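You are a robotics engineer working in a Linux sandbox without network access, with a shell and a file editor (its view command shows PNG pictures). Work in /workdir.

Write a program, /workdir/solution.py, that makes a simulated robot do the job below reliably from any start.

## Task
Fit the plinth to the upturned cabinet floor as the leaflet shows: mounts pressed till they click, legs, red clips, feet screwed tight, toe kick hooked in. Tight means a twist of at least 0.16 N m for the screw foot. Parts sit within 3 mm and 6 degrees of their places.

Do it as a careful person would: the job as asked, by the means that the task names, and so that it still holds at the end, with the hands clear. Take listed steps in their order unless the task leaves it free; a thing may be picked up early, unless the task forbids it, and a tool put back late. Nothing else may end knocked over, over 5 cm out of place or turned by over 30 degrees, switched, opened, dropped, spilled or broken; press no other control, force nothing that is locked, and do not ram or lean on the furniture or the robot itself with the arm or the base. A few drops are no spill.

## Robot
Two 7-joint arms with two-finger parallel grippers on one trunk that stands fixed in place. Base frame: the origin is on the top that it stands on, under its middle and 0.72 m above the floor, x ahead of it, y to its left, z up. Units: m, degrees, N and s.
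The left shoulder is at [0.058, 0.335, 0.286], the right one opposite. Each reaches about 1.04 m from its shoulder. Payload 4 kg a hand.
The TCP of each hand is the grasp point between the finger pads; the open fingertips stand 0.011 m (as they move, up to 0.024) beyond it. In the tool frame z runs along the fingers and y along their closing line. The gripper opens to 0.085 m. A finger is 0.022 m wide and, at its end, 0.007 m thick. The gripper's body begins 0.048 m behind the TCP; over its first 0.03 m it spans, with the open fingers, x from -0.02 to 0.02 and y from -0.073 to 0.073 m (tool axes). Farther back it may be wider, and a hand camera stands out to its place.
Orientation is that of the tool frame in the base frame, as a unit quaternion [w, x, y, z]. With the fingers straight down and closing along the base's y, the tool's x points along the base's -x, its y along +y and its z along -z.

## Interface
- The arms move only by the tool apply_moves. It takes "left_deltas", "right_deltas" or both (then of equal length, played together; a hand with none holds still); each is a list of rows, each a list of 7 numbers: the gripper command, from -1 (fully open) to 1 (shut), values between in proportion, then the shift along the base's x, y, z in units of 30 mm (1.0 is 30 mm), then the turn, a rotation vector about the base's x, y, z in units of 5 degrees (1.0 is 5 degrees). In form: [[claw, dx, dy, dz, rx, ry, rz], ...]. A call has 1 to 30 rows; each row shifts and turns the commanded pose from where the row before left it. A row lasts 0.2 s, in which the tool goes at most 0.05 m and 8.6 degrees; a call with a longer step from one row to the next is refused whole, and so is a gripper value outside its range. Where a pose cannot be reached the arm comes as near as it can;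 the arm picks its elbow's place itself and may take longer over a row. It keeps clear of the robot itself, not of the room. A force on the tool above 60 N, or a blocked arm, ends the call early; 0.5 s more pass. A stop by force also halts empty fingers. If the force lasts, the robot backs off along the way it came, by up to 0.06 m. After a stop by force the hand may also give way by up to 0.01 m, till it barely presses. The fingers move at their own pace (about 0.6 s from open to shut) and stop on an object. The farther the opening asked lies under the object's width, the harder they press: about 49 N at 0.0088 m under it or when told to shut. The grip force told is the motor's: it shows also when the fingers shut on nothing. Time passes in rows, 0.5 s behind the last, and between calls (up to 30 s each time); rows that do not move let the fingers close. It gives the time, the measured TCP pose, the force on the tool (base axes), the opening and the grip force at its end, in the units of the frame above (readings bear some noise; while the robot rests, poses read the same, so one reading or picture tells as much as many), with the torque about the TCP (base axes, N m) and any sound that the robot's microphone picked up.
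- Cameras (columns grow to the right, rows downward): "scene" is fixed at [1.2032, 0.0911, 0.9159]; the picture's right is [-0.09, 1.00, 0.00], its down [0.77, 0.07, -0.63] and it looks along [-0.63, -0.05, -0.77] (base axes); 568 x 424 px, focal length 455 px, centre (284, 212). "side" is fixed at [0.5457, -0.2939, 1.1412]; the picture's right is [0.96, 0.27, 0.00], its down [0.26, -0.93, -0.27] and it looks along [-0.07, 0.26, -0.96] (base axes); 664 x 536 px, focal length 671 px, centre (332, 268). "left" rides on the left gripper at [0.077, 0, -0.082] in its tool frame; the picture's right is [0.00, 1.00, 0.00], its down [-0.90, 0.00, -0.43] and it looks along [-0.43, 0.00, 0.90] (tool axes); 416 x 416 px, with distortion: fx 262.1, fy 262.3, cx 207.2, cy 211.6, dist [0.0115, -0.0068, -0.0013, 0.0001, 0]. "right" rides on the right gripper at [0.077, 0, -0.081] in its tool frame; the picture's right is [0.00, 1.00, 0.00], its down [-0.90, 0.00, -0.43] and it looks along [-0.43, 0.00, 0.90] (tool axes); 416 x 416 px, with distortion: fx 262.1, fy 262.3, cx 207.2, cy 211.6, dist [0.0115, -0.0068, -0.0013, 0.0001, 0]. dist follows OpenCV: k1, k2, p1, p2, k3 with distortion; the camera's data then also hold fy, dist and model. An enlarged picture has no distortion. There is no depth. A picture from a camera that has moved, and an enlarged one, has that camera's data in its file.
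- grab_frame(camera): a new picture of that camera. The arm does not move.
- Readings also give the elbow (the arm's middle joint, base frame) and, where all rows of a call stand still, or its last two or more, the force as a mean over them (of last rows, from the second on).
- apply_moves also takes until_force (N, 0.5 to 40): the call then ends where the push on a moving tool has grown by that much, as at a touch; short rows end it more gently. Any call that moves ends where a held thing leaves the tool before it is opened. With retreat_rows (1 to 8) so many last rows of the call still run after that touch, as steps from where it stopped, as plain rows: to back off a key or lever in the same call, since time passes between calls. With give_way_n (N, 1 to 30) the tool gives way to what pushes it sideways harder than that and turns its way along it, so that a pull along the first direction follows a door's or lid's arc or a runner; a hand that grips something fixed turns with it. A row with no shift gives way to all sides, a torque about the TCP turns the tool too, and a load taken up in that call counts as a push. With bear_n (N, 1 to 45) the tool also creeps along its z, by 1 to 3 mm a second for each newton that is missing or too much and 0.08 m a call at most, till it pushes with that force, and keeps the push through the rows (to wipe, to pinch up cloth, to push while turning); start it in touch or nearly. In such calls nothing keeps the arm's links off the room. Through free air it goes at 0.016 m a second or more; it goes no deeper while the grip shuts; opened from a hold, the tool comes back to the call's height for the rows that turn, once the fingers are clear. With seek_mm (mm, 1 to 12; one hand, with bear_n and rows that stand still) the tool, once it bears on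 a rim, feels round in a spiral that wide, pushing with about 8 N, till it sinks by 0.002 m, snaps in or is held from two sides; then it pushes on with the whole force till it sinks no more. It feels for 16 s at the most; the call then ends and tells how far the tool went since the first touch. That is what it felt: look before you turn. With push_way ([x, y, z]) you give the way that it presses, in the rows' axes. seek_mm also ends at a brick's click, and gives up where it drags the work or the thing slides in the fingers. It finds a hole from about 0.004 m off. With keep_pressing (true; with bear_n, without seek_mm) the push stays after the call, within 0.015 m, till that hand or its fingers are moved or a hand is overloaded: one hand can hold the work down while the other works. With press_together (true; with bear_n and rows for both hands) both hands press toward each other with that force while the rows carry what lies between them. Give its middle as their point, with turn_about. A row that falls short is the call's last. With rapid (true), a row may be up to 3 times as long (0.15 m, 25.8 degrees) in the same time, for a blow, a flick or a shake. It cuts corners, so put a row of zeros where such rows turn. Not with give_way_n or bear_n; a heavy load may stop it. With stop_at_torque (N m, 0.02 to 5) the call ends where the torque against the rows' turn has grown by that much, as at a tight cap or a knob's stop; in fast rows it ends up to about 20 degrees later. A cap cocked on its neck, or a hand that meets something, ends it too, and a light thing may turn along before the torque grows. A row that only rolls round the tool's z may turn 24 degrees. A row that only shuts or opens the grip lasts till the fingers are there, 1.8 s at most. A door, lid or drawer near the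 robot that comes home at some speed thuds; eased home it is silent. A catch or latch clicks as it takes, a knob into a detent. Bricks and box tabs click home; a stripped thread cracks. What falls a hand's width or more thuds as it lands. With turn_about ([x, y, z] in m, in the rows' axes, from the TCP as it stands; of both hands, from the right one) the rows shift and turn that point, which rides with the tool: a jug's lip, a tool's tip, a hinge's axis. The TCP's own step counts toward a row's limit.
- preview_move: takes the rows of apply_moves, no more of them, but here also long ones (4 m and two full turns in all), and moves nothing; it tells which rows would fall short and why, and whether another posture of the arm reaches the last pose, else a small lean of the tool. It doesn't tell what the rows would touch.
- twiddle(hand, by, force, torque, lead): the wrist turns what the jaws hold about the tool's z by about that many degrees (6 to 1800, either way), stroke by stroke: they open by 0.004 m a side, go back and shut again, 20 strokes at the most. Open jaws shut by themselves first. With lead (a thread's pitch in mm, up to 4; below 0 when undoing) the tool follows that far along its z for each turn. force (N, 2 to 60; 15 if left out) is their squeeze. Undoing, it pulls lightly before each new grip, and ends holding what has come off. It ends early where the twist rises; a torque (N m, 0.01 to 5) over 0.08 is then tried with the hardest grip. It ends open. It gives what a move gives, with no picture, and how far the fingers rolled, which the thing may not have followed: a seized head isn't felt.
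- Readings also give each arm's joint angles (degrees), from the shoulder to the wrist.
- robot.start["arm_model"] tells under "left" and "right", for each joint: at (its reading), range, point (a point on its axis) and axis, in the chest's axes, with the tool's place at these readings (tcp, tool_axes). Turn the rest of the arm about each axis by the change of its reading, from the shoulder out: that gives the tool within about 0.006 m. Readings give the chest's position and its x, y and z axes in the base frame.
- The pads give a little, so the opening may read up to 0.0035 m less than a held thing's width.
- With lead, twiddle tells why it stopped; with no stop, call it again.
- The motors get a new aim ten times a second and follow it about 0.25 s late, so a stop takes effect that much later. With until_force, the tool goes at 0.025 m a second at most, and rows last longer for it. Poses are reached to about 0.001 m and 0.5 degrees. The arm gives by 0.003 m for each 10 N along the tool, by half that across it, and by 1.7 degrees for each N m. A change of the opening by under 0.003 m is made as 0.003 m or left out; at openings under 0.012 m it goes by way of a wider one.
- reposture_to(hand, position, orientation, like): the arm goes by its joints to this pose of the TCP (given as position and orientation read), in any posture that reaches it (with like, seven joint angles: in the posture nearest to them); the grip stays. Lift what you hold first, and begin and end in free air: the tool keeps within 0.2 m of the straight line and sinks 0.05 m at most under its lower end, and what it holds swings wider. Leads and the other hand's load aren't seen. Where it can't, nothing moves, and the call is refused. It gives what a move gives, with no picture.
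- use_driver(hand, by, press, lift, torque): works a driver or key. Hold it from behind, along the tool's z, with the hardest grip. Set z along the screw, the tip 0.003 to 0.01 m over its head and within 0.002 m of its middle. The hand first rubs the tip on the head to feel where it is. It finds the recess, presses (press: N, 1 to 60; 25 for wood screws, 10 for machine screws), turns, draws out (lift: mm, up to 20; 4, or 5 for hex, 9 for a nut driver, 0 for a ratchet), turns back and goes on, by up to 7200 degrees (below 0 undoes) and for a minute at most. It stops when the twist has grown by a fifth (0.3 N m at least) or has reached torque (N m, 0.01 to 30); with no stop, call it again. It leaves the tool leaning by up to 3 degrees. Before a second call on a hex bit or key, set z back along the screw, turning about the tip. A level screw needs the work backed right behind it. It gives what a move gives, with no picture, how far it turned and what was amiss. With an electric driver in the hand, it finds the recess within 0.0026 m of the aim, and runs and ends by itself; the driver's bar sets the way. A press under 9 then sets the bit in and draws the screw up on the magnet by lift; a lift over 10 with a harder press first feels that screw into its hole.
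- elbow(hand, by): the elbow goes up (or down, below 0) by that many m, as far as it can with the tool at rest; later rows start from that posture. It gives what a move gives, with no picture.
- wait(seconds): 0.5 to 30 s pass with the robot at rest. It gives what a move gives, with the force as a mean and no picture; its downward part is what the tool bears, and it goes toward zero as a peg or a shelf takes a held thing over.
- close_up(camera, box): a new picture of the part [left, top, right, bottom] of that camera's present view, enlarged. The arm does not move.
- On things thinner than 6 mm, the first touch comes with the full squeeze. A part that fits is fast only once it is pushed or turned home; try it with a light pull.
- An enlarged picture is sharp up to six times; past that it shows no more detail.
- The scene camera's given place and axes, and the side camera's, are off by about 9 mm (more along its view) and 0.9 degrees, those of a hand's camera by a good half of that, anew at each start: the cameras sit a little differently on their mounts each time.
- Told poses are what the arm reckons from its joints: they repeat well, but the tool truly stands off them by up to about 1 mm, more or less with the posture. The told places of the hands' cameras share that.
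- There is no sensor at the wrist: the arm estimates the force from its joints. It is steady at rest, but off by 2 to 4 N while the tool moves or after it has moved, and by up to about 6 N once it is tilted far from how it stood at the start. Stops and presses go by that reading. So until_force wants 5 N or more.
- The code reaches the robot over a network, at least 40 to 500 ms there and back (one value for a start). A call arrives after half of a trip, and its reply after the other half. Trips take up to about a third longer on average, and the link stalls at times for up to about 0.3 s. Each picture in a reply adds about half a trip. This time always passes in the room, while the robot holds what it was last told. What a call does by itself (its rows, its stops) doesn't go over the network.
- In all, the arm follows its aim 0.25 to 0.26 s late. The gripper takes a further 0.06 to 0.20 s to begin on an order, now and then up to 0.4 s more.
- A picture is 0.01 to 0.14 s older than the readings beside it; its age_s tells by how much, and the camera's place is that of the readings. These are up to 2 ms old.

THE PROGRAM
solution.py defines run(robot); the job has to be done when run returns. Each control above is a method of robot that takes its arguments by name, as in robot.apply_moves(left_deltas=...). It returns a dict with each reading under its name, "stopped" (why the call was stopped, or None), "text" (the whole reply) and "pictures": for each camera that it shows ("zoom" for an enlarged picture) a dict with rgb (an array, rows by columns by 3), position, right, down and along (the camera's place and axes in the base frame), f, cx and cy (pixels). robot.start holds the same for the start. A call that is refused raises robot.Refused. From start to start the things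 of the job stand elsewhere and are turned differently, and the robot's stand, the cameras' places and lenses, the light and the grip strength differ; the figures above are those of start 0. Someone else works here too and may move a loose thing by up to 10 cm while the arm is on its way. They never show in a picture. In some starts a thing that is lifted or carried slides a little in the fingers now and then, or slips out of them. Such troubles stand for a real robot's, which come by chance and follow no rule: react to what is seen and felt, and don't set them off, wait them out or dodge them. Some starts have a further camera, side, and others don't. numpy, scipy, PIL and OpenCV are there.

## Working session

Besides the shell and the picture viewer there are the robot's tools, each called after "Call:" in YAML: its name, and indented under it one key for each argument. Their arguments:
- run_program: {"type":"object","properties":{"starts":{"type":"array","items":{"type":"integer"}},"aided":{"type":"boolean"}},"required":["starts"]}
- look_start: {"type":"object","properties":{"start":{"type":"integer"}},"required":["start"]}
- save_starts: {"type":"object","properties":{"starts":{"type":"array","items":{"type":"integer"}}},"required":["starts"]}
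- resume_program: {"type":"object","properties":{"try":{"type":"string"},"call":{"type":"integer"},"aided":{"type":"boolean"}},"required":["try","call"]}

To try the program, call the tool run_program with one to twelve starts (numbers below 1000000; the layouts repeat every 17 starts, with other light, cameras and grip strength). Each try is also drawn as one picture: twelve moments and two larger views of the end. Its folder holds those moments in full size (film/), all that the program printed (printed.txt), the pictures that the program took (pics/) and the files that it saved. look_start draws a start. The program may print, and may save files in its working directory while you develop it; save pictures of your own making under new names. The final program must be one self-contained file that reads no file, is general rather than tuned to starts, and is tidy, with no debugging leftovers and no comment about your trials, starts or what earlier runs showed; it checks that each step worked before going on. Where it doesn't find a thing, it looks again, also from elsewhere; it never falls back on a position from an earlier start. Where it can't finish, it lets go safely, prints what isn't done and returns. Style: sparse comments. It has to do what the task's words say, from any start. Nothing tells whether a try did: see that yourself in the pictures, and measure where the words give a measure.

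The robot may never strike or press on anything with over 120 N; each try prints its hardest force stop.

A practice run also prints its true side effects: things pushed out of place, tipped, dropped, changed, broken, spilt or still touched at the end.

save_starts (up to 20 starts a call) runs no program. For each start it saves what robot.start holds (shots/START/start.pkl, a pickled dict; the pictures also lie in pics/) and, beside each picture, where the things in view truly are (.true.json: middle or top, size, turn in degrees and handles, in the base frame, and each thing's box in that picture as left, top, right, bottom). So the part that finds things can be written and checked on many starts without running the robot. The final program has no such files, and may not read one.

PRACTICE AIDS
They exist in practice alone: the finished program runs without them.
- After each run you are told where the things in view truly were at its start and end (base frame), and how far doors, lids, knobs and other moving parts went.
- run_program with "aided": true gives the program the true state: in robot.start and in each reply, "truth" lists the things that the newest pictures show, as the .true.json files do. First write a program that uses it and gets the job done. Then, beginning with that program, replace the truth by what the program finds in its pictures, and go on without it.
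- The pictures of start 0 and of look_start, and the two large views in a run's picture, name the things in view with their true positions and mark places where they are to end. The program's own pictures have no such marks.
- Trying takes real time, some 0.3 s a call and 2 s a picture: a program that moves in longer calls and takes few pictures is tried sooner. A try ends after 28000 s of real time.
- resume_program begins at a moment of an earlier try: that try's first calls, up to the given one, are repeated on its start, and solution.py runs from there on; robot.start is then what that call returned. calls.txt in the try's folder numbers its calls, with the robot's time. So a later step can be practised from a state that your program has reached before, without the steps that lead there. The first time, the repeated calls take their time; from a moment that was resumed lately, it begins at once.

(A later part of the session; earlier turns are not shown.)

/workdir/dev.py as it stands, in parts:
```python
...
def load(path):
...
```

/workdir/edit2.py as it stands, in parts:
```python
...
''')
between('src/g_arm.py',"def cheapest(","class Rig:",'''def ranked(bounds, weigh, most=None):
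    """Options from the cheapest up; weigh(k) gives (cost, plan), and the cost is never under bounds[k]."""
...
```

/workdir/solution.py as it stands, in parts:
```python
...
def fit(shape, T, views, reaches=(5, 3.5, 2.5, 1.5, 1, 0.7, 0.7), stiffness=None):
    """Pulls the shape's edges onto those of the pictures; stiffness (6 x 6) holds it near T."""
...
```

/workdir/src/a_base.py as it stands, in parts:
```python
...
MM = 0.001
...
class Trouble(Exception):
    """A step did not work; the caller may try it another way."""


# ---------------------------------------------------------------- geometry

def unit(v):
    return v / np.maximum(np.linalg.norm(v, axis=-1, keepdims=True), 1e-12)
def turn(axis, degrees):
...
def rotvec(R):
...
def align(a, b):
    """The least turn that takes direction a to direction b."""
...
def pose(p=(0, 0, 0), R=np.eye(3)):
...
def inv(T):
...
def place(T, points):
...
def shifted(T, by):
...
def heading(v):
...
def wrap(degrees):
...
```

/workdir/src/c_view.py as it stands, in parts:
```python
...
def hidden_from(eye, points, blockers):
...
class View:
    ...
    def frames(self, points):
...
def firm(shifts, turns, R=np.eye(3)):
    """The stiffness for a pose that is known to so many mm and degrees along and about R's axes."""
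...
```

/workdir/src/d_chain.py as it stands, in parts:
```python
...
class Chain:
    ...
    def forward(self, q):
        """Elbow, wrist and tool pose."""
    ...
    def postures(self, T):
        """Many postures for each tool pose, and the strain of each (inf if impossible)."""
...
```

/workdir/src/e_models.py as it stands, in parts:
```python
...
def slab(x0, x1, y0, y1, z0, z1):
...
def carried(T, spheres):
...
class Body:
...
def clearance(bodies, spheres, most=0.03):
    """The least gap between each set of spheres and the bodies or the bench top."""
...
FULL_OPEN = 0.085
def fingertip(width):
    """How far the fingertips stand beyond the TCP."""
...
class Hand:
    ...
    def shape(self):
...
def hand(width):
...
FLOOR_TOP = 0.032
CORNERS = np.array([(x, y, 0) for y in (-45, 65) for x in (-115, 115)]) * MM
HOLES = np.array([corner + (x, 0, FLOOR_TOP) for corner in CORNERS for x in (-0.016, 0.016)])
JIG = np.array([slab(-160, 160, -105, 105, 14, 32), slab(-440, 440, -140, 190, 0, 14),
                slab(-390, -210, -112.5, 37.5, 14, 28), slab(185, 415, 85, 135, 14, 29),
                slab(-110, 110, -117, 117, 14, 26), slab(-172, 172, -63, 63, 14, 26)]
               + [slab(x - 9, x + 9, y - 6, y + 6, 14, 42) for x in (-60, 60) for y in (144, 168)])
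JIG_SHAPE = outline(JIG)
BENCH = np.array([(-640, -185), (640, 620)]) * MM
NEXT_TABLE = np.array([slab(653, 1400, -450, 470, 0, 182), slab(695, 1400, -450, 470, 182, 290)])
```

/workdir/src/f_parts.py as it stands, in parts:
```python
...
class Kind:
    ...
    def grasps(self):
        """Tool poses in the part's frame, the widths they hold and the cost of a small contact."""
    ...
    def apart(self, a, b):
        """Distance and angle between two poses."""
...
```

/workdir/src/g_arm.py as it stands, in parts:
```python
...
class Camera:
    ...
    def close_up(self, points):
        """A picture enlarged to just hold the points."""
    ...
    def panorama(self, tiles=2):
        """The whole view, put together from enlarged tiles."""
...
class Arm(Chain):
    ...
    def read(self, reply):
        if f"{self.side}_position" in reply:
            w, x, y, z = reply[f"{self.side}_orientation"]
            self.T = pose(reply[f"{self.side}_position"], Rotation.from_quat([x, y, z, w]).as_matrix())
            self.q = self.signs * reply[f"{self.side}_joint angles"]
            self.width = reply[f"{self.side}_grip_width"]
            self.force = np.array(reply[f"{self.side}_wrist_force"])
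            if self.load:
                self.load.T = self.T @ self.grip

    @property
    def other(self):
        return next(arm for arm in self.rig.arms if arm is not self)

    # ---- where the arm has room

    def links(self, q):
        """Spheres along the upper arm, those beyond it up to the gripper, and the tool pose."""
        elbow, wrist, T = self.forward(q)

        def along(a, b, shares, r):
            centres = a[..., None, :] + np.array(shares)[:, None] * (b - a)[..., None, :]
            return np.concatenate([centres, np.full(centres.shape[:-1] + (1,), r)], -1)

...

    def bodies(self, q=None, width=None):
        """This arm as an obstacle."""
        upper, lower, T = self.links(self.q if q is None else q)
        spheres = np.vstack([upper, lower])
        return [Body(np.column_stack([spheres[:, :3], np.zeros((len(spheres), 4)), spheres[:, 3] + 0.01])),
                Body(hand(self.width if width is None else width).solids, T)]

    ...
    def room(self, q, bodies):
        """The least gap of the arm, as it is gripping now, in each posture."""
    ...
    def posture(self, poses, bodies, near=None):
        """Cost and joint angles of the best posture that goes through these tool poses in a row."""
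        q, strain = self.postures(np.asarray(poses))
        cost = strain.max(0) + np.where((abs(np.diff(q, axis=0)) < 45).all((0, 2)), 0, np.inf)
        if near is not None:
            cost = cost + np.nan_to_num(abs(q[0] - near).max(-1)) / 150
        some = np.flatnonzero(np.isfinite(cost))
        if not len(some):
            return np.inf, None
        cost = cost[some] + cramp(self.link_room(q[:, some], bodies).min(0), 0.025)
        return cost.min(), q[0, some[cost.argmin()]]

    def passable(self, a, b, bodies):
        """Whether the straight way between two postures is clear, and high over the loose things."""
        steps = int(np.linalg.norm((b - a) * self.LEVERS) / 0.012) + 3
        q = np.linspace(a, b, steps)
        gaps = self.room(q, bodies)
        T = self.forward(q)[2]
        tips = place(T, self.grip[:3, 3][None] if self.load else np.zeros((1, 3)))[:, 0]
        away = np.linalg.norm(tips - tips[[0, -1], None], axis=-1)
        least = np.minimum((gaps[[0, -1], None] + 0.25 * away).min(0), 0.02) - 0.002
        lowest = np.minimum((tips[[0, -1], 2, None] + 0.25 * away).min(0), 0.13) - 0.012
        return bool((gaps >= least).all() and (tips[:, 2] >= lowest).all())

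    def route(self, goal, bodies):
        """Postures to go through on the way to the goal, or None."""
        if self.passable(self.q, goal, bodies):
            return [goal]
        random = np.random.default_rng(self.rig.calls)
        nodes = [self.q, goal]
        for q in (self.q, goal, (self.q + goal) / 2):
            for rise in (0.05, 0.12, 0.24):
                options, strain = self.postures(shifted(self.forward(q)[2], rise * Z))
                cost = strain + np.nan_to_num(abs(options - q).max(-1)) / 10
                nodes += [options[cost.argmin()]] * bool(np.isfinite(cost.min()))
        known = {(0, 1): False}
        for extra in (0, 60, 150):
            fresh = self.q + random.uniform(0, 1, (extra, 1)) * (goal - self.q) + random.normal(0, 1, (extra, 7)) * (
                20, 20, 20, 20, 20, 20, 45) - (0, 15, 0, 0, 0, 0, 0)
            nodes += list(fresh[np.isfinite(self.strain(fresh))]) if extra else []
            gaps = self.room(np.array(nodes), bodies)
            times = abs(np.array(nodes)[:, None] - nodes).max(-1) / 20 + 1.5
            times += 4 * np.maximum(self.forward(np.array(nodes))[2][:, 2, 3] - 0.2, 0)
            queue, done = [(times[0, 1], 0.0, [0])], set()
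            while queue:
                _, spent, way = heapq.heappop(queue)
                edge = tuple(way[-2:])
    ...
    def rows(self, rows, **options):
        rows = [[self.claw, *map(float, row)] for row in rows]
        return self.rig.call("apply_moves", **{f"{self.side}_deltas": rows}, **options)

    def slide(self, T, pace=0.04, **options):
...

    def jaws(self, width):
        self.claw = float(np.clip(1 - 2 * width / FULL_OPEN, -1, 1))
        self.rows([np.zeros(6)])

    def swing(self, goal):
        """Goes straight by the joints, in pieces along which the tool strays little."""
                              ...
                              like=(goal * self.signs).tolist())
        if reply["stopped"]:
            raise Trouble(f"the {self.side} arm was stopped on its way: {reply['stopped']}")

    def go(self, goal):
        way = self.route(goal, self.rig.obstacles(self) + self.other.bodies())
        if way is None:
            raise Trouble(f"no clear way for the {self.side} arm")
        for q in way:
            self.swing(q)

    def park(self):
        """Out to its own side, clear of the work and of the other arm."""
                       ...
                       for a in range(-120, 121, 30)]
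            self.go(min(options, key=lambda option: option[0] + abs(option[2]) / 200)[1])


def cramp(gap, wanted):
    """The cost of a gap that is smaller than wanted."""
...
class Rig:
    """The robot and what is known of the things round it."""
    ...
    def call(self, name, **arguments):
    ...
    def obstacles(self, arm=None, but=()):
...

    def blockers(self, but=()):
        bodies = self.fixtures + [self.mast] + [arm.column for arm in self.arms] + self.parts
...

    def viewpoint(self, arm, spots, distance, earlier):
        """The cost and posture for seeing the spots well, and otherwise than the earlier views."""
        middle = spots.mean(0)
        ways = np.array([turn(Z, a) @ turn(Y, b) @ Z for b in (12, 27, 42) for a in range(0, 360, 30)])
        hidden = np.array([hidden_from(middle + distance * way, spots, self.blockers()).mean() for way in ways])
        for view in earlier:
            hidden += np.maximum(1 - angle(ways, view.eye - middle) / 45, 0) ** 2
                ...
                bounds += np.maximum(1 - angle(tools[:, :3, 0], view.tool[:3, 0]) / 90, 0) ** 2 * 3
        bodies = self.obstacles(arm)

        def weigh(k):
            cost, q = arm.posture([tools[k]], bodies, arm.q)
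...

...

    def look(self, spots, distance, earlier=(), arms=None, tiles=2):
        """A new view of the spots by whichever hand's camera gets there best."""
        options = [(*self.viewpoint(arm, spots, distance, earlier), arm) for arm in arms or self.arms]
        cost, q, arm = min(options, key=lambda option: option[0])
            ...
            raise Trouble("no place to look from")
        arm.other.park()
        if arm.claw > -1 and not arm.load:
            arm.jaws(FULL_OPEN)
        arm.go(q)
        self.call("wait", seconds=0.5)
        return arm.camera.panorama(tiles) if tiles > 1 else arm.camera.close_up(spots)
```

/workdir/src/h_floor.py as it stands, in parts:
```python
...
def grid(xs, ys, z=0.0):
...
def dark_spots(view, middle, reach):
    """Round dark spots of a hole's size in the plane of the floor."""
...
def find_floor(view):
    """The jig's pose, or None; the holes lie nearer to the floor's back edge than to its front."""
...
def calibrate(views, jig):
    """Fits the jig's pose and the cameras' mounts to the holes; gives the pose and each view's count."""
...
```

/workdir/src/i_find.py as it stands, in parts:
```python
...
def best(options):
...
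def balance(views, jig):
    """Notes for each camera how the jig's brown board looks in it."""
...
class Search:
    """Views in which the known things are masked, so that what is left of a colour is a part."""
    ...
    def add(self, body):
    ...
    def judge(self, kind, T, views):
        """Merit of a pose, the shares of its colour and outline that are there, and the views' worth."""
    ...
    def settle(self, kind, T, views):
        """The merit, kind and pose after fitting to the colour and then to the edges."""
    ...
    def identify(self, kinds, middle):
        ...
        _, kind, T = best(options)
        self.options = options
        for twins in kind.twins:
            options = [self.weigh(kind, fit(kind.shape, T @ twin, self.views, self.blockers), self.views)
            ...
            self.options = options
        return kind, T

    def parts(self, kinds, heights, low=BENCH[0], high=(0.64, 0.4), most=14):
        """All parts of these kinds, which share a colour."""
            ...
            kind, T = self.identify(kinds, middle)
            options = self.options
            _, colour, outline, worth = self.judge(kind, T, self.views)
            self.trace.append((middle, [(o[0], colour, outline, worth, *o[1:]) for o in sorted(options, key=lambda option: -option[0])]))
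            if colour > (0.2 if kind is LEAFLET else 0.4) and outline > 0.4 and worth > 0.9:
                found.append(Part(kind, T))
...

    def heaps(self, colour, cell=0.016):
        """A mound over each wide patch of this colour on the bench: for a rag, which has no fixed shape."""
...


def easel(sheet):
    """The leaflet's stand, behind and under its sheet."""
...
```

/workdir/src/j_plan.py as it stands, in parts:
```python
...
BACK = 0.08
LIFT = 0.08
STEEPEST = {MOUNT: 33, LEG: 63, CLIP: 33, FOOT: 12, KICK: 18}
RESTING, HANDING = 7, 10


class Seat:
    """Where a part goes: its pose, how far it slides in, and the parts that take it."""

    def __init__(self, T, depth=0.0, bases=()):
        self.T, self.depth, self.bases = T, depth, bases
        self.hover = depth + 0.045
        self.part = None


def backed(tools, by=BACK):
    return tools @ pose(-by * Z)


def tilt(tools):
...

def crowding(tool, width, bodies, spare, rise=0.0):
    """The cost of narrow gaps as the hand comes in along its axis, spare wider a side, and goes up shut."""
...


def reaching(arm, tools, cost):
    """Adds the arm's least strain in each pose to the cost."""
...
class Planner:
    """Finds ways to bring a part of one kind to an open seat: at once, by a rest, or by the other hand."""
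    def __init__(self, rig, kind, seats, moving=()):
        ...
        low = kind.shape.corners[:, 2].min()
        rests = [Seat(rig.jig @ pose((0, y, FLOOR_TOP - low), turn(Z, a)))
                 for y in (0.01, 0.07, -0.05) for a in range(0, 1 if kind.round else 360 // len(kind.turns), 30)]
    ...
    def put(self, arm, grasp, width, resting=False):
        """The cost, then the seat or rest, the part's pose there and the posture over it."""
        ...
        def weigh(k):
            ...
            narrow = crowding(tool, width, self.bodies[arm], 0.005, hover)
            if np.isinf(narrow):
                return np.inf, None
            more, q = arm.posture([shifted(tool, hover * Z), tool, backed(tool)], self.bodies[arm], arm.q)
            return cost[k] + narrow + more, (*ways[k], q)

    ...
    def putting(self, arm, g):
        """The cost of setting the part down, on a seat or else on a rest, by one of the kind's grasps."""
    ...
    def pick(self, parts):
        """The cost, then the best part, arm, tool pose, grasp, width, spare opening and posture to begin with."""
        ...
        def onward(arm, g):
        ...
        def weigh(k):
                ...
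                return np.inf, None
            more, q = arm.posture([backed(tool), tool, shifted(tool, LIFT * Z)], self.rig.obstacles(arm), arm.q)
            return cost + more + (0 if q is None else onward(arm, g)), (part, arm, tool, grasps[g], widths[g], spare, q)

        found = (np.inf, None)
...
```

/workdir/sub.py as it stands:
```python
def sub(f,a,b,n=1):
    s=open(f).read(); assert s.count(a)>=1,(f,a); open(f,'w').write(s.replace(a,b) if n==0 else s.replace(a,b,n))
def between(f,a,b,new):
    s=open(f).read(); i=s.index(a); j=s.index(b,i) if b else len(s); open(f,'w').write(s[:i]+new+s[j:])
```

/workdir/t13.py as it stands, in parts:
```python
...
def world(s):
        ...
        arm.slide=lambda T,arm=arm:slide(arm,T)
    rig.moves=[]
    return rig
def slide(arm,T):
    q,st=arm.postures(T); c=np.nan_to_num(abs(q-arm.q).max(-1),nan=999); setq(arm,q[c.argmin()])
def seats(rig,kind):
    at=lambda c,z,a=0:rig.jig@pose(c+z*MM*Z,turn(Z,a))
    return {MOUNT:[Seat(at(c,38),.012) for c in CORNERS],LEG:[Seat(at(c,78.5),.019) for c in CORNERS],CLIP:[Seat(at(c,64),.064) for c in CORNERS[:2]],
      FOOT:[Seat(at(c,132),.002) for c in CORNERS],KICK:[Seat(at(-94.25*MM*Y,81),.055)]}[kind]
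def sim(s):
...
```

```bash
cd /workdir && export OMP_NUM_THREADS=1 OPENBLAS_NUM_THREADS=1; cat > t18.py <<'EOF'
from t13 import *
rig=world(0); k=CLIP
rig.parts=[p for p in rig.parts if p.kind in (CLIP,FOOT,KICK)]
for arm in rig.arms: slide(arm,shifted(arm.T,Z*max(0,.38-arm.T[2,3])))
for arm in rig.arms: arm.park()
p=max([p for p in rig.parts if p.kind is k],key=lambda p:p.T[0,3]); arm=rig.arms[0]
P=Planner(rig,k,seats(rig,k),[p]); G,W,C=k.grasps
for g in range(len(G)):
    tool=p.T@G[g]
    if tilt(tool)<50 and np.isfinite(arm.postures(tool)[1].min()):
        print(round(W[g]*1e3),round(tilt(tool)),'tipz',round(1e3*place(tool,fingertip(W[g])*Z)[2]),'c',round(C[g],1),'strain',arm.postures(tool)[1].min().round(1),'crowd',[crowding(tool,W[g],rig.obstacles(arm,[p]),sp,LIFT).round(1) for sp in (.009,.004)],'post',round(arm.posture([backed(tool), tool, shifted(tool, LIFT * Z)], rig.obstacles(arm), arm.q)[0],1),'put',round(P.putting(arm,g),1))
print([(x.kind.name,(1e3*(x.T[:3,3]-p.T[:3,3])).round()) for x in rig.parts])
EOF
python3 t18.py | head -40
```

```text
36 45 tipz 12 c 2.1 strain 1.1 crowd [np.float64(0.1), np.float64(0.1)] post inf put 8.3
36 45 tipz 10 c 1.2 strain 1.2 crowd [np.float64(1.1), np.float64(1.1)] post inf put 9.3
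36 45 tipz 8 c 1.0 strain 1.2 crowd [np.float64(inf), np.float64(inf)] post inf put inf
36 45 tipz 6 c 0.7 strain 1.3 crowd [np.float64(inf), np.float64(inf)] post inf put inf
36 45 tipz 4 c 0.6 strain 1.3 crowd [np.float64(inf), np.float64(inf)] post inf put inf
36 45 tipz 2 c 0.5 strain 1.4 crowd [np.float64(inf), np.float64(inf)] post inf put inf
36 45 tipz 0 c 0.5 strain 1.4 crowd [np.float64(inf), np.float64(inf)] post inf put inf
36 45 tipz -2 c 0.4 strain 1.5 crowd [np.float64(inf), np.float64(inf)] post inf put inf
36 45 tipz -5 c 0.4 strain 1.5 crowd [np.float64(inf), np.float64(inf)] post inf put inf
36 45 tipz -7 c 0.4 strain 1.6 crowd [np.float64(inf), np.float64(inf)] post inf put inf
36 45 tipz -9 c 0.4 strain 1.7 crowd [np.float64(inf), np.float64(inf)] post inf put inf
57 45 tipz 10 c 3.1 strain 0.1 crowd [np.float64(inf), np.float64(inf)] post 1.1 put 9.7
57 45 tipz 8 c 2.0 strain 0.1 crowd [np.float64(inf), np.float64(inf)] post 1.1 put inf
57 45 tipz 6 c 1.1 strain 0.1 crowd [np.float64(inf), np.float64(inf)] post 1.1 put inf
57 45 tipz 4 c 0.9 strain 0.1 crowd [np.float64(inf), np.float64(inf)] post 1.1 put inf
57 45 tipz 2 c 0.7 strain 0.1 crowd [np.float64(inf), np.float64(inf)] post 1.1 put inf
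57 45 tipz 0 c 0.7 strain 0.1 crowd [np.float64(inf), np.float64(inf)] post 1.1 put inf
57 45 tipz -3 c 0.6 strain 0.1 crowd [np.float64(inf), np.float64(inf)] post 1.1 put inf
57 45 tipz -5 c 0.7 strain 0.1 crowd [np.float64(inf), np.float64(inf)] post 1.1 put inf
57 45 tipz -7 c 0.6 strain 0.1 crowd [np.float64(inf), np.float64(inf)] post 1.1 put inf
57 45 tipz -9 c 0.7 strain 0.1 crowd [np.float64(inf), np.float64(inf)] post 1.2 put inf
57 30 tipz 11 c 3.6 strain 0.0 crowd [np.float64(inf), np.float64(inf)] post 1.5 put 2.2
57 30 tipz 8 c 1.7 strain 0.0 crowd [np.float64(inf), np.float64(inf)] post 1.5 put 2.2
57 30 tipz 5 c 1.1 strain 0.0 crowd [np.float64(inf), np.float64(inf)] post 1.5 put 2.2
57 30 tipz 3 c 0.8 strain 0.0 crowd [np.float64(inf), np.float64(inf)] post 1.5 put 2.2
57 30 tipz 0 c 0.7 strain 0.0 crowd [np.float64(inf), np.float64(inf)] post 1.5 put 2.2
57 30 tipz -2 c 0.6 strain 0.0 crowd [np.float64(inf), np.float64(inf)] post 1.5 put 2.2
57 30 tipz -5 c 0.6 strain 0.0 crowd [np.float64(inf), np.float64(inf)] post 1.5 put 2.2
57 30 tipz -8 c 0.6 strain 0.0 crowd [np.float64(inf), np.float64(inf)] post 1.5 put 2.2
57 30 tipz -10 c 0.6 strain 0.0 crowd [np.float64(inf), np.float64(inf)] post 1.5 put 2.2
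57 30 tipz -13 c 0.6 strain 0.0 crowd [np.float64(inf), np.float64(inf)] post 1.5 put 2.2
57 15 tipz 11 c 2.9 strain 0.1 crowd [np.float64(inf), np.float64(inf)] post 2.1 put 0.9
57 15 tipz 8 c 1.7 strain 0.1 crowd [np.float64(inf), np.float64(inf)] post 2.2 put 0.9
57 15 tipz 5 c 1.1 strain 0.1 crowd [np.float64(inf), np.float64(inf)] post 2.2 put 0.9
57 15 tipz 2 c 0.9 strain 0.1 crowd [np.float64(inf), np.float64(inf)] post 2.3 put 0.9
57 15 tipz -1 c 0.7 strain 0.1 crowd [np.float64(inf), np.float64(inf)] post 2.4 put 0.9
57 15 tipz -4 c 0.7 strain 0.1 crowd [np.float64(inf), np.float64(inf)] post 2.6 put 0.9
57 15 tipz -6 c 0.6 strain 0.1 crowd [np.float64(inf), np.float64(inf)] post 2.7 put 0.9
57 15 tipz -9 c 0.7 strain 0.1 crowd [np.float64(inf), np.float64(inf)] post 2.9 put 0.9
57 15 tipz -12 c 0.6 strain 0.1 crowd [np.float64(inf), np.float64(inf)] post 3.1 put 0.9
```

```bash
cd /workdir && export OMP_NUM_THREADS=1 OPENBLAS_NUM_THREADS=1; python3 - <<'EOF'
from sub import *
sub('src/j_plan.py',"""            more, q = arm.posture([backed(tool), tool, shifted(tool, LIFT * Z)], self.rig.obstacles(arm), arm.q)
            return cost + more + (0 if q is None else onward(arm, g)), (part, arm, tool, grasps[g], widths[g], spare, q)
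""","""            for by, more in ((BACK, 0), (BACK / 2, 1)):
                strain, q = arm.posture([backed(tool, by), tool, shifted(tool, LIFT * Z)], self.rig.obstacles(arm), arm.q)
                if q is not None and np.isfinite(strain):
                    return cost + more + strain + onward(arm, g), (part, arm, tool, grasps[g], widths[g], spare, q)
            return np.inf, None
""")
sub('src/g_arm.py',"        return cost.min(), q[0, some[cost.argmin()]]","        return cost.min(), q[0, some[cost.argmin()]] if np.isfinite(cost.min()) else None")
sub('src/j_plan.py',"if q is not None and np.isfinite(strain):","if q is not None:")
EOF
cat > t18.py <<'EOF'
from t13 import *
og=Arm.go
def go(self,goal):
    try: og(self,goal)
    except Trouble:
        b=self.rig.obstacles(self)+self.other.bodies()
        print('from',self.q.round(),self.T[:3,3],'to',goal.round(),self.forward(goal)[2][:3,3],'load',self.load and self.load.kind.name,self.room(np.array([self.q,goal]),b))
        q=np.linspace(self.q,goal,25); print((self.room(q,b)*1e3).round()); print((self.forward(q)[2][:,:3,3].T*1e3).round()); raise SystemExit
Arm.go=go
sim(3)
EOF
python3 t18.py
```

```text
from [37. 12. -0. 73.  0. 95.  2.] [0.38   0.57   0.4156] to [  44.  -51. -119.   92.  -27.   58.  -18.] [ 0.0357 -0.1524  0.1224] load None [0.025 0.025]
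[ 25.  25.  25.  25.  25.  25.  25.  25.  25.  25.  25.  25.  25.  25.  25.  16. -17. -48. -75. -66. -41. -18.   4.  22.  25.]
[[ 380.  398.  413.  425.  433.  438.  439.  436.  429.  419.  405.  389.  369.  347.  322.  296.  268.  239.  210.  180.  150.  120.   91.   63.   36.]
 [ 570.  538.  504.  466.  427.  385.  342.  298.  253.  207.  162.  118.   75.   35.   -4.  -39.  -70.  -98. -121. -139. -153. -161. -163. -161. -152.]
 [ 416.  430.  446.  461.  475.  488.  500.  509.  515.  518.  517.  512.  504.  491.  474.  452.  427.  397.  365.  329.  291.  250.  208.  165.  122.]]
```

```bash
cd /workdir && export OMP_NUM_THREADS=1 OPENBLAS_NUM_THREADS=1; cat > edit3.py <<'EOF'
from sub import *
f='src/g_arm.py'
sub(f,"""        return bool((gaps >= least).all() and (tips[:, 2] >= lowest).all())
""","""        if self.load:
            inland = place(inv(self.rig.jig), tips)[:, 1] - BENCH[0, 1]
            gaps[inland < min(inland[0], inland[-1], 0.11) - 0.02] = -1
        return bool((gaps >= least).all() and (tips[:, 2] >= lowest).all())

    def nearest(self, T, q):
        \"\"\"The posture for a tool pose that is most like another; that one if there is none.\"\"\"
        options, strain = self.postures(T)
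        cost = strain + np.nan_to_num(abs(options - q).max(-1)) / 10
        return options[cost.argmin()] if np.isfinite(cost.min()) else q
""")
sub(f,'''"""Whether the straight way between two postures is clear, and high over the loose things."""''','''"""Whether the straight way between two postures is clear, high enough and, with a load, over the bench."""''')
between(f,"        nodes = [self.q, goal]\n","        known = {(0, 1): False}","""        nodes = [self.q, goal]
        line = np.linspace(self.q, goal, 4)
        tools = self.forward(line)[2]
        for q, T, p in zip(line, tools, np.linspace(tools[0, :3, 3], tools[-1, :3, 3], 4)):
            nodes += [self.nearest(pose(p + rise * Z, T[:3, :3]), q) for rise in (0.04, 0.1, 0.2)]
        for q, T in zip(line[[0, -1]], tools[[0, -1]]):
            for p in np.linspace(T[:3, 3], self.shoulder * (1, 0.3, 1) + 0.4 * X, 4)[1:]:
                q = self.nearest(pose(p, T[:3, :3]), q)
                nodes.append(q)
""")
sub(f,'''    def jaws(self, width):''','''    def settle(self, T):
        """Corrects what is left of a move in free air."""
        for _ in range(3):
            if np.linalg.norm(self.T[:3, 3] - T[:3, 3]) > 0.25 * MM or np.linalg.norm(
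                    rotvec(T[:3, :3] @ self.T[:3, :3].T)) > 0.2:
                self.slide(T)

    def ease(self, free):
        """Rises till the tool no longer presses down; free is the force as read in the air."""
        for _ in range(6):
            push = self.force[2] - free[2]
            if push > 4:
                self.slide(shifted(self.T, (push - 2) / 2.6 * MM * Z))

    def jaws(self, width):''')
sub(f,"""        return self.rig.call("apply_moves", **{f"{self.side}_deltas": rows}, **options)
""","""        return self.checked(self.rig.call("apply_moves", **{f"{self.side}_deltas": rows}, **options))

    def checked(self, reply):
        if self.load and not self.holding:
            raise Trouble(f"the {self.load.kind.name} slipped out of the {self.side} hand")
        return reply
""")
sub(f,"""    @property
    def other(self):""","""    @property
    def holding(self):
        return self.load is not None and abs(self.width - self.held) < 0.004 + 0.1 * self.held

    @property
    def other(self):""")
sub(f,"""        if reply["stopped"]:
            raise Trouble(f"the {self.side} arm was stopped""","""        if self.checked(reply)["stopped"]:
            raise Trouble(f"the {self.side} arm was stopped""")
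sub(f,"""            self.go(min(options, key=lambda option: option[0] + abs(option[2]) / 200)[1])""","""            self.go(min(options, key=lambda option: option[0] + abs(option[2]) / 200)[1])""")
sub(f,"for b in (12, 27, 42) for a","for b in (12, 27, 42, 57) for a")
sub(f,"""        hidden = np.array([hidden_from(middle + distance * way, spots, self.blockers()).mean() for way in ways])
""","""        busy = arm.other.bodies() if arm.other.load else []
        eyes = middle + distance * ways
        lines = np.linspace(spots, eyes[:, None], 12, axis=2)[:, :, 1:]
        hidden = np.mean([hidden_from(eye, spots, self.blockers()) for eye in eyes] | (
            clearance(busy, np.pad(lines, [(0, 0)] * 3 + [(0, 1)])) < 0), 1)
""")
sub(f,"""        bodies = self.obstacles(arm)

        def weigh(k):""","""        bodies = self.obstacles(arm) + busy + [arm.other.load] * bool(busy)

        def weigh(k):""")
sub(f,"""        arm.other.park()
        if arm.claw > -1 and not arm.load:
            arm.jaws(FULL_OPEN)
        arm.go(q)
        self.call("wait", seconds=0.5)
        return arm.camera.panorama(tiles) if tiles > 1 else arm.camera.close_up(spots)""","""        if not arm.other.load:
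            arm.other.park()
        arm.go(q)
        if arm.claw > -1:
            arm.jaws(FULL_OPEN)
        return arm.camera.panorama(tiles) if tiles > 1 else arm.camera.close_up(spots)""")
sub(f,"for arm in arms or self.arms]","for arm in arms or self.arms if not arm.load]")
sub(f,"""        way = self.route(goal, self.rig.obstacles(self) + self.other.bodies())
""","""        way = self.route(goal, self.rig.obstacles(self) + self.other.bodies())
""")
sub(f,"""        return [Body(np.column_stack([spheres[:, :3], np.zeros((len(spheres), 4)), spheres[:, 3] + 0.01])),
                Body(hand(self.width if width is None else width).solids, T)]""","""        return [Body(np.column_stack([spheres[:, :3], np.zeros((len(spheres), 4)), spheres[:, 3] + 0.01])),
                Body(hand(self.width).solids, T)] + ([Body(self.load.solids, T @ self.grip)] if self.load else [])""")
sub(f,"def bodies(self, q=None, width=None):","def bodies(self, q=None):")
sub(f,"bodies = self.obstacles(arm) + busy + [arm.other.load] * bool(busy)","bodies = self.obstacles(arm) + busy")
sub(f,"busy = arm.other.bodies() if arm.other.load else []","busy = arm.other.bodies() if arm.other.load else []")
sub(f,"clearance(busy, np.pad","clearance(busy[:2], np.pad")
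sub(f,"""        for q in way:
            self.swing(q)
""","""        for q in way:
            self.swing(q)
        self.rig.call("wait", seconds=0.5)
""")

f='src/i_find.py'
sub(f,"        self.options = options\n        for twins","        for twins")
sub(f,"            self.options = options\n        return kind, T","        return kind, T")
between(f,"            options = self.options\n","            if colour >","            _, colour, outline, worth = self.judge(kind, T, self.views)\n")
sub(f,"    def heaps(self",'''    def follow(self, kind, T, stiffness):
        """Refits a part that should be near T: its pose, or None if it is not there, and the views' worth."""
        scale = (kind.grain / 0.003) ** 0.5
        rough = fit(kind.shape, T, self.views, self.blockers, np.multiply((7, 5, 4, 3), scale), stiffness,
                    functools.partial(self.borders, kind.colour))
        fits = [fit(kind.shape, start, self.views, self.blockers, np.multiply((2.5, 1.5, 1, 1, 0.6, 0.5), scale), stiffness)
                for start in (T, rough)]
        _, colour, outline, worth, found = best((*self.judge(kind, one, self.views), one) for one in fits)
        return kind.nearest(found, T) if colour > 0.3 and outline > 0.4 else None, worth

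    def heaps(self''')

f='src/j_plan.py'
between(f,"class Seat:","def backed(",'''class Seat:
    """Where a part goes and how far it slides in, with the seats under it and the mouth of their parts (mm)."""

    def __init__(self, kind, T, depth=0, bases=(), mouth=(0, 0, 0), hover=45):
        self.kind, self.T, self.bases, self.mouth = kind, T, bases, np.multiply(mouth, MM)
        self.depth, self.hover = depth * MM, (depth + hover) * MM
        self.part, self.done = None, False


''')
sub(f,"Seat(rig.jig @ pose((0, y, FLOOR_TOP - low)","Seat(kind, rig.jig @ pose((0, y, FLOOR_TOP - low)")
between(f,"def crowding(","def reaching(",'''def peeping(tool, hover):
    """Over the tool's place, and a little aside so that the camera sees past the held part."""
    return shifted(tool, hover * Z - 0.025 * unit(tool[:3, 0] * (1, 1, 0)))


def crowding(tool, width, bodies, spare, rise=0.0):
    """The cost of narrow gaps as the hand comes in along its axis, spare wider a side, and goes up shut."""
    coming = carried(np.array([backed(tool, by) for by in (0, 0.02, 0.045, BACK)]), hand(width + 2 * spare).balls)
    going = carried(shifted(tool, np.arange(0, rise + 0.001, 0.025)[:, None] * Z), hand(width).balls)
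    return cramp(clearance(bodies, np.vstack([*coming, *going]), 0.005), 0.005)


''')
sub(f,"""            if np.isinf(narrow):
                return np.inf, None
            more, q = arm.posture([shifted(tool, hover * Z), tool, backed(tool)], self.bodies[arm], arm.q)
""","""            if np.isinf(narrow) or clearance(self.bodies[arm], carried(peeping(tool, hover), hand(width).balls)) < 0.005:
                return np.inf, None
            rolls = range(0, CATCH + 1, 30) if self.kind is FOOT and not resting else [0]
            more, q = arm.posture([peeping(tool, hover), backed(tool), *(tool @ pose(R=turn(Z, a)) for a in rolls)],
                                  self.bodies[arm], arm.q)
""")
sub(f,"RESTING, HANDING = 7, 10","RESTING, HANDING = 7, 10\nCATCH = 180")
sub('t13.py',"def seats(rig,kind):","def seats(rig,kind):\n    return [s for s in layout(rig.jig) if s.kind is kind]\ndef old(rig,kind):")
sub('t13.py',"    rig.moves=[]\n","    rig.moves=[]; rig.call=lambda *a,**k:None\n")
EOF
python3 edit3.py && cat > src/k_scout.py <<'EOF'
# ---------------------------------------------------------------- keeping track of the parts

NEEDED = {MOUNT: 4, LEG: 4, CLIP: 2, FOOT: 4, KICK: 1}
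SEARCHES = (((KICK,), (0.05,)), ((MOUNT, FOOT), (0.016,)), ((CLIP,), (0.008,)), ((LEG,), (0.013, 0.04)))
AT_REST = firm((8, 8, 1), (2, 2, 8))
SEATED = firm((3, 3, 0.7), (1.5, 1.5, 2))


def patch(T, hx, hy):
    return place(T, grid(np.linspace(-hx, hx, 5), np.linspace(-hy, hy, 5), 0.035).reshape(-1, 3))


def corners(*things, margin=0.01):
    """Points round things that have a shape and a pose."""
    return np.vstack([place(T, shape.corners + margin * np.sign(shape.corners)) for shape, T in things])


class Scout:
    """Finds the jig and the parts, and finds them again when they have moved."""

    def __init__(self, rig):
        self.rig = rig

    def find_jig(self):
        rig = self.rig
        views = [camera.panorama(3) for camera in rig.fixed]
        tries = itertools.product((0.55, 0.4), (0, 0.2, -0.2))
        while True:
            for view in views:
                jig = find_floor(view)
                if jig is not None:
                    return jig, views
            middle = next(tries, None)
            if middle is None:
                raise Trouble("the cabinet floor was not found")
            views.append(rig.look(patch(pose((*middle, 0)), 0.15, 0.15), 0.5, views[len(rig.fixed):]))

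    def survey(self):
        """Measures the cameras by the floor's holes and finds all that stands round the floor."""
        rig = self.rig
        jig, views = self.find_jig()
        screen = outline(np.array([slab(-200, 200, 330, 400, 0, 230), slab(-160, 160, 152, 160, 0, 112)]))
        rig.fixtures = [Body(JIG, jig, JIG_SHAPE), Body(NEXT_TABLE, jig), Body([slab(-680, 640, -200, 480, 0, 130)], jig),
                        Body([slab(-280, 280, 240, 480, 0, 265)], jig, screen)]
        floor = patch(jig @ pose(0.02 * Y), 0.15, 0.12)
        for arm, x in zip(rig.arms[::-1], (-0.33, 0.35)):
            wide, near = [], []
            for _ in range(3):
                wide.append(rig.look(patch(jig @ pose((x, 0.055, 0)), 0.15, 0.2), 0.45, wide, [arm], 3))
            while len(near) < 2 or len(near) < 5 and np.sum(np.array(calibrate(near, jig)[1]) >= 6) < 2:
                near.append(rig.look(floor, 0.38, near + wide[-1:], [arm]))
            views += wide + near
        rig.jig, counts = calibrate(views, jig)
        rig.fixed = [camera for camera, count in zip(rig.fixed, counts) if count >= 6]
        views = [view for view in views if view.camera.arm or view.camera in rig.fixed]
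        balance(views, rig.jig)
        rig.fixtures = []
        search = self.search(views)
        sheets = search.parts((LEAFLET,), (0.1,), most=1)
        stand = [Body(sheets[0].solids, sheets[0].T, LEAFLET.shape), easel(sheets[0].T)] if sheets else [
            Body([slab(-280, 280, 240, 480, 0, 265)], rig.jig, screen)]
        rig.fixtures = [Body(JIG, rig.jig), Body(NEXT_TABLE, rig.jig), *stand, *search.heaps("orange")]
        self.update(views)

    def search(self, views, but=()):
        return Search(views, self.rig.jig, self.rig.known(but))

    def missing(self, kinds=tuple(NEEDED)):
        return sum(max(0, NEEDED[kind] - sum(part.kind is kind for part in self.rig.parts)) for kind in kinds)

    def loose(self, kind):
        held = [arm.load for arm in self.rig.arms]
        return [part for part in self.rig.parts if part.kind is kind and not part.seated and part not in held]

    def update(self, views):
        """Forgets the loose parts that are no longer where they were, and searches for all that are missing."""
        for part in [part for kind in NEEDED for part in self.loose(kind)]:
            some = [view for view in views if view.frames(part.T[:3, 3])]
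            if len(some) > 1:
                T, worth = self.search(some, [part]).follow(part.kind, part.T, AT_REST / 10)
                if T is None and worth > 0.9:
                    self.rig.parts.remove(part)
                elif T is not None and worth > 1.5:
                    part.T = T
        search = self.search(views)
        for higher in (0, 0.03, 0.06, 0.09):
            for kinds, heights in SEARCHES:
                self.rig.parts += search.parts(kinds, np.add(heights, higher), most=self.missing(kinds))

    def rescan(self, middle):
        """Looks at the bench round a point from three sides."""
        views = []
        for _ in range(3):
            views.append(self.rig.look(patch(pose(middle * (1, 1, 0)), 0.1, 0.1), 0.38, views))
        self.update(views + [camera.panorama(3) for camera in self.rig.fixed])

    def wanted(self, kind, near):
        """The loose parts of a kind; if none is known, the bench is searched from a point outward."""
        areas = place(self.rig.jig, grid((-0.48, -0.24, 0, 0.24, 0.48), (-0.03, 0.22)).reshape(-1, 3))
        for middle in sorted(areas, key=lambda middle: np.linalg.norm(middle - near)):
            if not self.loose(kind):
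                self.rescan(middle)
        return self.loose(kind)

    def confirm(self, part, views, stiffness, shift, spin):
        """Refits a part; tells whether it is within so many mm and degrees of where it was thought to be."""
        T, _ = self.search(views, [part]).follow(part.kind, part.T, stiffness)
        if T is None or np.any(np.greater(part.kind.apart(T, part.T), (shift * MM, spin))):
            return False
        part.T = T
        return True

    def glance(self, arm, *parts):
        return arm.camera.close_up(corners(*((part.shape, part.T) for part in parts)))

    def inspect(self, arm, views):
        """Measures how the part sits in the fingers, between whose pads it may have slid or turned."""
        part, R = arm.load, arm.T[:3, :3]
        search = self.search(views, [part])
        T, _ = search.follow(part.kind, part.T, firm((4, 0.3, 3), (1, 8, 1), R))
        if T is not None:
            part.T, arm.grip = T, inv(arm.T) @ T
        return T is not None
EOF
python3 - <<'EOF'
from sub import *
between('src/g_arm.py',"    def blockers(self, but=()):","    def viewpoint(","""    def known(self, but=()):
        \"\"\"The things that may hide a part.\"\"\"
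        bodies = self.fixtures + [self.mast] + [arm.column for arm in self.arms] + self.parts
        return [body for body in bodies if body.shape and body not in but]

""")
sub('src/g_arm.py',"""        hidden = np.mean([hidden_from(eye, spots, self.blockers()) for eye in eyes] | (""","""        blockers = [(body.shape, body.T) for body in self.known() if not isinstance(body, Part) or body.kind is KICK]
        hidden = np.mean([hidden_from(eye, spots, blockers) for eye in eyes] | (""")
sub('src/k_scout.py',"rig.fixtures = [Body(JIG, jig, JIG_SHAPE), Body(NEXT","rig.fixtures = [Body(JIG, jig), Body(NEXT")
EOF
cat > src/l_job.py <<'EOF'
# ---------------------------------------------------------------- the job

TIGHT = 0.26
PITCH = 1.85
SCREWED = 0.011


def layout(jig):
    """All seats, in the leaflet's order."""
    def at(corner, z):
        return jig @ pose(corner + z * MM * Z)

    mounts = [Seat(MOUNT, at(corner, 38), 12) for corner in CORNERS]
    legs = [Seat(LEG, at(corner, 78.5), 19, [mount], (0, 0, 18)) for corner, mount in zip(CORNERS, mounts)]
    clips = [Seat(CLIP, at(corner, 64), 51, [leg], (0, 0, 28.5), 55) for corner, leg in zip(CORNERS[:2], legs)]
    feet = [Seat(FOOT, at(corner, 132), 2, [leg], (0, 0, 41.5)) for corner, leg in zip(CORNERS, legs)]
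    return mounts + legs + clips + feet + [Seat(KICK, at(-94.25 * MM * Y, 81), 13, clips, (0, -31, 8), 95)]


class Job:
    def __init__(self, robot):
        self.rig = Rig(robot)
        self.scout = Scout(self.rig)
        self.seats = []
        self.doubt = None

    # ---- taking

    def seize(self, arm, part, tool, grasp, width):
        """From in front of the part: comes in, shuts and checks the width."""
        start = arm.T
        arm.slide(backed(tool, np.linalg.norm(tool[:3, 3] - start[:3, 3]) - 0.005))
        arm.slide(tool, pace=0.005, until_force=10)
        if np.linalg.norm(arm.T[:3, 3] - tool[:3, 3]) < 0.003:
            opening = arm.width
            arm.jaws(0)
            if abs(arm.width - width) < 0.004:
                arm.load, arm.held, arm.grip = part, arm.width, inv(grasp)
                return
            arm.jaws(opening)
        arm.slide(start, pace=0.02)
        self.rig.failures.append((arm, tool))
        raise Trouble(f"the {arm.side} hand missed the {part.kind.name}")

    def take(self, kind, seats):
        loose = self.scout.wanted(kind, self.rig.jig[:3, 3])
        if not loose:
            raise Stuck(f"a {kind.name} was not found")
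        _, plan = Planner(self.rig, kind, seats, loose).pick(loose)
        if plan is None:
            self.doubt = loose[0]
            raise Trouble(f"no way to take a {kind.name}")
        part, arm, tool, grasp, width, spare, q = plan
        arm.other.park()
        self.travel(arm, q, tool)
        arm.jaws(width + 2 * spare)
        self.doubt, before = part, part.T
        if not self.scout.confirm(part, [self.scout.glance(arm, part)], AT_REST, 6, 10):
            raise Trouble(f"the {kind.name} has moved")
        self.seize(arm, part, part.T @ inv(before) @ tool, grasp, width)
        arm.slide(shifted(arm.T, LIFT * Z), pace=0.005, until_force=30)
        self.doubt = None
        self.scout.inspect(arm, [self.scout.glance(arm, part)])

    def travel(self, arm, q, tool):
        """Goes to a posture on the way to a tool pose, which is shunned if that fails."""
        try:
            arm.go(q)
        except Trouble:
            self.rig.failures.append((arm, tool))
            raise

    def release(self, arm):
        part, arm.load = arm.load, None
        arm.jaws(arm.held + 0.011)
        arm.slide(backed(arm.T, 0.02), pace=0.008)
        arm.slide(backed(arm.T, BACK - 0.02), pace=0.02)
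        return part

    def hand_over(self, arm, grasp, width, q, p):
        part, taker = arm.load, arm.other
        taker.park()
        tool = arm.forward(q)[2]
        self.travel(arm, q, tool)
        self.scout.inspect(arm, [self.scout.glance(arm, part)])
        taker.jaws(width + 0.012)
        self.rig.failures.append((arm, tool))
        taker.go(p)
        self.scout.confirm(part, [self.scout.glance(taker, part)], firm((2, 2, 2), (2, 2, 2)), 6, 8)
        self.seize(taker, part, part.T @ grasp, grasp, width)
        self.rig.failures.pop()
        self.release(arm)
        arm.park()
        self.scout.inspect(taker, [self.scout.glance(taker, part)])

    # ---- fitting

    def deliver(self, arm, seats):
        """Brings the held part to a seat if it can, else to a rest or to the other hand."""
        kind = arm.load.kind
        planner = Planner(self.rig, kind, seats)
        cost, plan = planner.put(arm, inv(arm.grip), arm.held)
        if cost > RESTING:
            cost, plan = min((cost, plan), planner.put(arm, inv(arm.grip), arm.held, True), key=lambda option: option[0])
        if cost > HANDING + 1:
            other, meeting = planner.meeting(arm)
            if other < cost:
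                return self.hand_over(arm, *meeting)
        if plan is None:
            raise Stuck(f"no way to set the {kind.name} down")
        seat, goal, q = plan
        arm.other.park()
        tool = goal @ inv(arm.grip)
        self.travel(arm, q, tool)
        self.rig.failures.append((arm, tool))
        if seat in seats:
            self.insert(arm, seat, goal)
        else:
            self.set_down(arm, goal)
        self.rig.failures.pop()

    def set_down(self, arm, goal):
        self.scout.inspect(arm, [self.scout.glance(arm, arm.load)])
        tool = goal @ inv(arm.grip)
        arm.slide(shifted(tool, 0.02 * Z))
        free = arm.force
        arm.slide(shifted(tool, -0.008 * Z), pace=0.002, until_force=8)
        arm.ease(free)
        part = self.release(arm)
        if not self.scout.confirm(part, [self.scout.glance(arm, part)], AT_REST, 6, 10):
            self.doubt = part

    def aim(self, arm, seat, goal, helped):
        """Measures the held part and what takes it in the same pictures; gives the goal as they show it."""
        part, bases = arm.load, [base.part for base in seat.bases]
        spots = np.vstack([corners((part.shape, part.T), *((base.shape, base.T) for base in bases)),
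                           place(goal, part.shape.corners)])
        views = [arm.camera.close_up(spots)]
        if helped:
            views.append(self.rig.look(spots, 0.3, views, [arm.other], 1))
            arm.other.park()
        self.scout.inspect(arm, views)
        if not bases:
            holes = place(self.rig.jig, HOLES)
            misses = [spot - hole for view in views for spot in dark_spots(view, goal[:3, 3], 0.04) for hole in holes
                      if np.linalg.norm(spot - hole) < 0.005]
            return shifted(goal, np.mean(misses, 0) if misses else 0)
        for base in bases:
            self.scout.confirm(base, views, SEATED, 5, 6)
        seen = np.array([place(base.T, seat.mouth) for base in bases])
        meant = np.array([place(base.kind.nearest(base.T, base.part.T), seat.mouth) for base in seat.bases])
        if len(bases) > 1:
            spin = heading(seen[1] - seen[0]) - heading(meant[1] - meant[0])
        else:
            spin = heading(bases[0].kind.nearest(bases[0].T, seat.T)[:3, 0]) - heading(seat.T[:3, 0])
        return pose(goal[:3, 3] + (seen - meant).mean(0) * (1, 1, 0), turn(Z, wrap(spin)) @ goal[:3, :3])

    def insert(self, arm, seat, nominal):
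        part = arm.load
        for attempt in range(3):
            goal = self.aim(arm, seat, nominal, attempt > 0 or part.kind is KICK)
            tool = goal @ inv(arm.grip)
            if tilt(tool) > STEEPEST[part.kind] + 8:
                raise Trouble(f"the {part.kind.name} has turned in the fingers")
            arm.slide(shifted(tool, seat.hover * Z))
            arm.slide(shifted(tool, (seat.depth + 0.005) * Z), pace=0.005, until_force=10)
            arm.settle(shifted(tool, (seat.depth + 0.005) * Z))
            free = arm.force
            arm.slide(shifted(tool, -0.008 * Z), pace=0.002, until_force=9)
            if part.T[2, 3] - goal[2, 3] < 0.003:
                break
            arm.slide(shifted(arm.T, seat.hover * Z), pace=0.01)
            arm.slide(peeping(tool, seat.hover))
        else:
            raise Trouble(f"the {part.kind.name} did not go in")
        if part.kind is MOUNT and not self.press(arm, free):
            raise Trouble("the mount did not click")
        arm.ease(free)
        if part.kind is FOOT:
            self.catch(arm)
        self.release(arm)
        part.T = part.kind.nearest(seat.T, part.T)
        if not self.scout.confirm(part, [self.scout.glance(arm, part)], SEATED, 4, 6):
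            self.doubt = part
            raise Trouble(f"the {part.kind.name} is not in its place")
        seat.part, part.seated, seat.done = part, True, part.kind is not FOOT
        if part.kind is FOOT:
            self.tighten(arm, seat)

    def press(self, arm, free):
        """Pushes down, harder and harder; tells whether it clicked."""
        self.rig.heard.clear()
        for _ in range(16):
            if "snap" in self.rig.heard or arm.force[2] - free[2] > 50:
                break
            arm.slide(shifted(arm.T, -0.0025 * Z), pace=0.001)
        clicked = "snap" in self.rig.heard
        arm.ease(free)
        return clicked

    def catch(self, arm):
        """The first half turn of a foot, without letting go."""
        count = CATCH // 8
        arm.rows([(0, 0, -PITCH * 8 / 360 / 30, 0, 0, -8 / 5)] * count,
                 turn_about=(arm.load.T[:3, 3] - arm.T[:3, 3]).tolist(), stop_at_torque=0.5)

    def tighten(self, arm, seat):
        part = seat.part
        R = align(arm.T[:3, 2], -Z) @ arm.T[:3, :3]
        tool = pose(part.T[:3, 3] + (0.001 + fingertip(0.042)) * Z, R)
        arm.slide(backed(tool, 0.04))
        arm.jaws(0.054)
        arm.slide(tool, pace=0.005, until_force=10)
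        arm.settle(tool)
        for _ in range(4):
            reply = self.rig.call("twiddle", hand=arm.side, by=1080, force=20, torque=TIGHT, lead=PITCH)
            if "twist" in (reply["stopped"] or ""):
                seat.done = True
                break
        arm.jaws(0.054)
        arm.slide(backed(arm.T), pace=0.02)
        part.T = shifted(seat.T, -SCREWED * Z)
        if not self.scout.confirm(part, [self.scout.glance(arm, part)], firm((3, 3, 3), (2, 2, 2)), 3, 6):
            raise Trouble("the foot is not down")

    # ---- the whole

    def recover(self):
        """Clears up after a step that failed, and looks at what it may have moved."""
        for arm in self.rig.arms:
            if arm.load and not arm.holding:
                self.doubt, arm.load = arm.load, None
                arm.jaws(arm.held + 0.011)
                arm.slide(shifted(arm.T, 0.06 * Z), pace=0.01)
        if self.doubt and not any(arm.load for arm in self.rig.arms):
            part, self.doubt = self.doubt, None
            self.rig.parts.remove(part)
            self.scout.rescan(part.T[:3, 3])

    def work(self):
        for arm in self.rig.arms:
            arm.slide(shifted(arm.T, max(0, 0.38 - arm.T[2, 3]) * Z))
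        for arm in self.rig.arms:
            arm.park()
        self.scout.survey()
        self.seats = layout(self.rig.jig)
        self.assemble()

    def assemble(self):
        troubles = 0
        while troubles < 20:
            waiting = [seat for seat in self.seats if not seat.done]
            if not waiting:
                return
            seats = [seat for seat in waiting if seat.kind is waiting[0].kind]
            holder = next((arm for arm in self.rig.arms if arm.load), None)
            try:
                if self.doubt or holder and not holder.holding:
                    self.recover()
                    self.doubt = None
                elif holder:
                    self.deliver(holder, seats)
                else:
                    self.take(waiting[0].kind, seats)
            except Trouble as trouble:
                print(f"Trying again: {trouble}.")
                troubles += 1
        raise Stuck("too much went wrong")


def run(robot):
    job = Job(robot)
    try:
        job.work()
    except (Trouble, Stuck) as reason:
        print(f"Stopped: {reason}.")
    for arm in job.rig.arms:
        arm.park()
EOF
python3 - <<'EOF'
from sub import *
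sub('src/a_base.py','''another way."""
''','''another way."""


class Stuck(Exception):
    """The job cannot be finished."""
''')
EOF
python3 t13.py 3 0 | cut -c1-250; python3 -c "
import json;d=json.load(open([f for f in __import__('glob').glob('/workdir/shots/0/pics/*scene.true.json')][0]));print(str(d)[:900])"
```

```text
3 |m l2>0 l3>1 l3no clear way for the left arm |l l1>0 l1>0 l1>0 l12H12>1 |c l3>1 r5>2 |f l2>0 l2>0 l9R>7 l2>0 l15H14>1 |t r1>0 cpu 85 moves 53 170s
0 |m l2>0 l2>1 l4>2 r4>1 |l l1>0 l1>0 l2>1 l12H12>1 |c l3>1 l21s30>1 |f l2>0 l3>0 l4>0 l11R>8 r2>0 |t r1>0 cpu 43 moves 58 171s
{'time_s': 0.0, 'things': [{'name': 'square plinth leg', 'centre': [0.569, 0.216, 0.056], 'size': [0.026, 0.026, 0.083], 'yaw': 45.0, 'tilt': 0, 'foot_top_z': [0.014, 0.097], 'box': [350, 235, 369, 261]}, {'name': 'square plinth leg', 'centre': [0.736, 0.465, 0.013], 'size': [0.026, 0.026, 0.083], 'yaw': 59.0, 'tilt': 90, 'foot_top_z': [0.0, 0.026], 'box': [454, 314, 495, 345]}, {'name': 'square plinth leg', 'centre': [0.826, 0.198, 0.056], 'size': [0.026, 0.026, 0.083], 'yaw': 126.0, 'tilt': 0, 'foot_top_z': [0.014, 0.097], 'box': [342, 339, 364, 369]}, {'name': 'square plinth leg', 'centre': [0.653, 0.126, 0.056], 'size': [0.026, 0.026, 0.083], 'yaw': 151.0, 'tilt': 0, 'foot_top_z': [0.014, 0.097], 'box': [311, 263, 329, 291]}, {'name': 'toe kick clip', 'centre': [0.834, 0.321, 0.008], 'size': [0.036, 0.057, 0.016], 'yaw': -22.0, 'tilt': 0, 'foot_top_z': [0.0, 0.016], 'box': [396, 361,
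```

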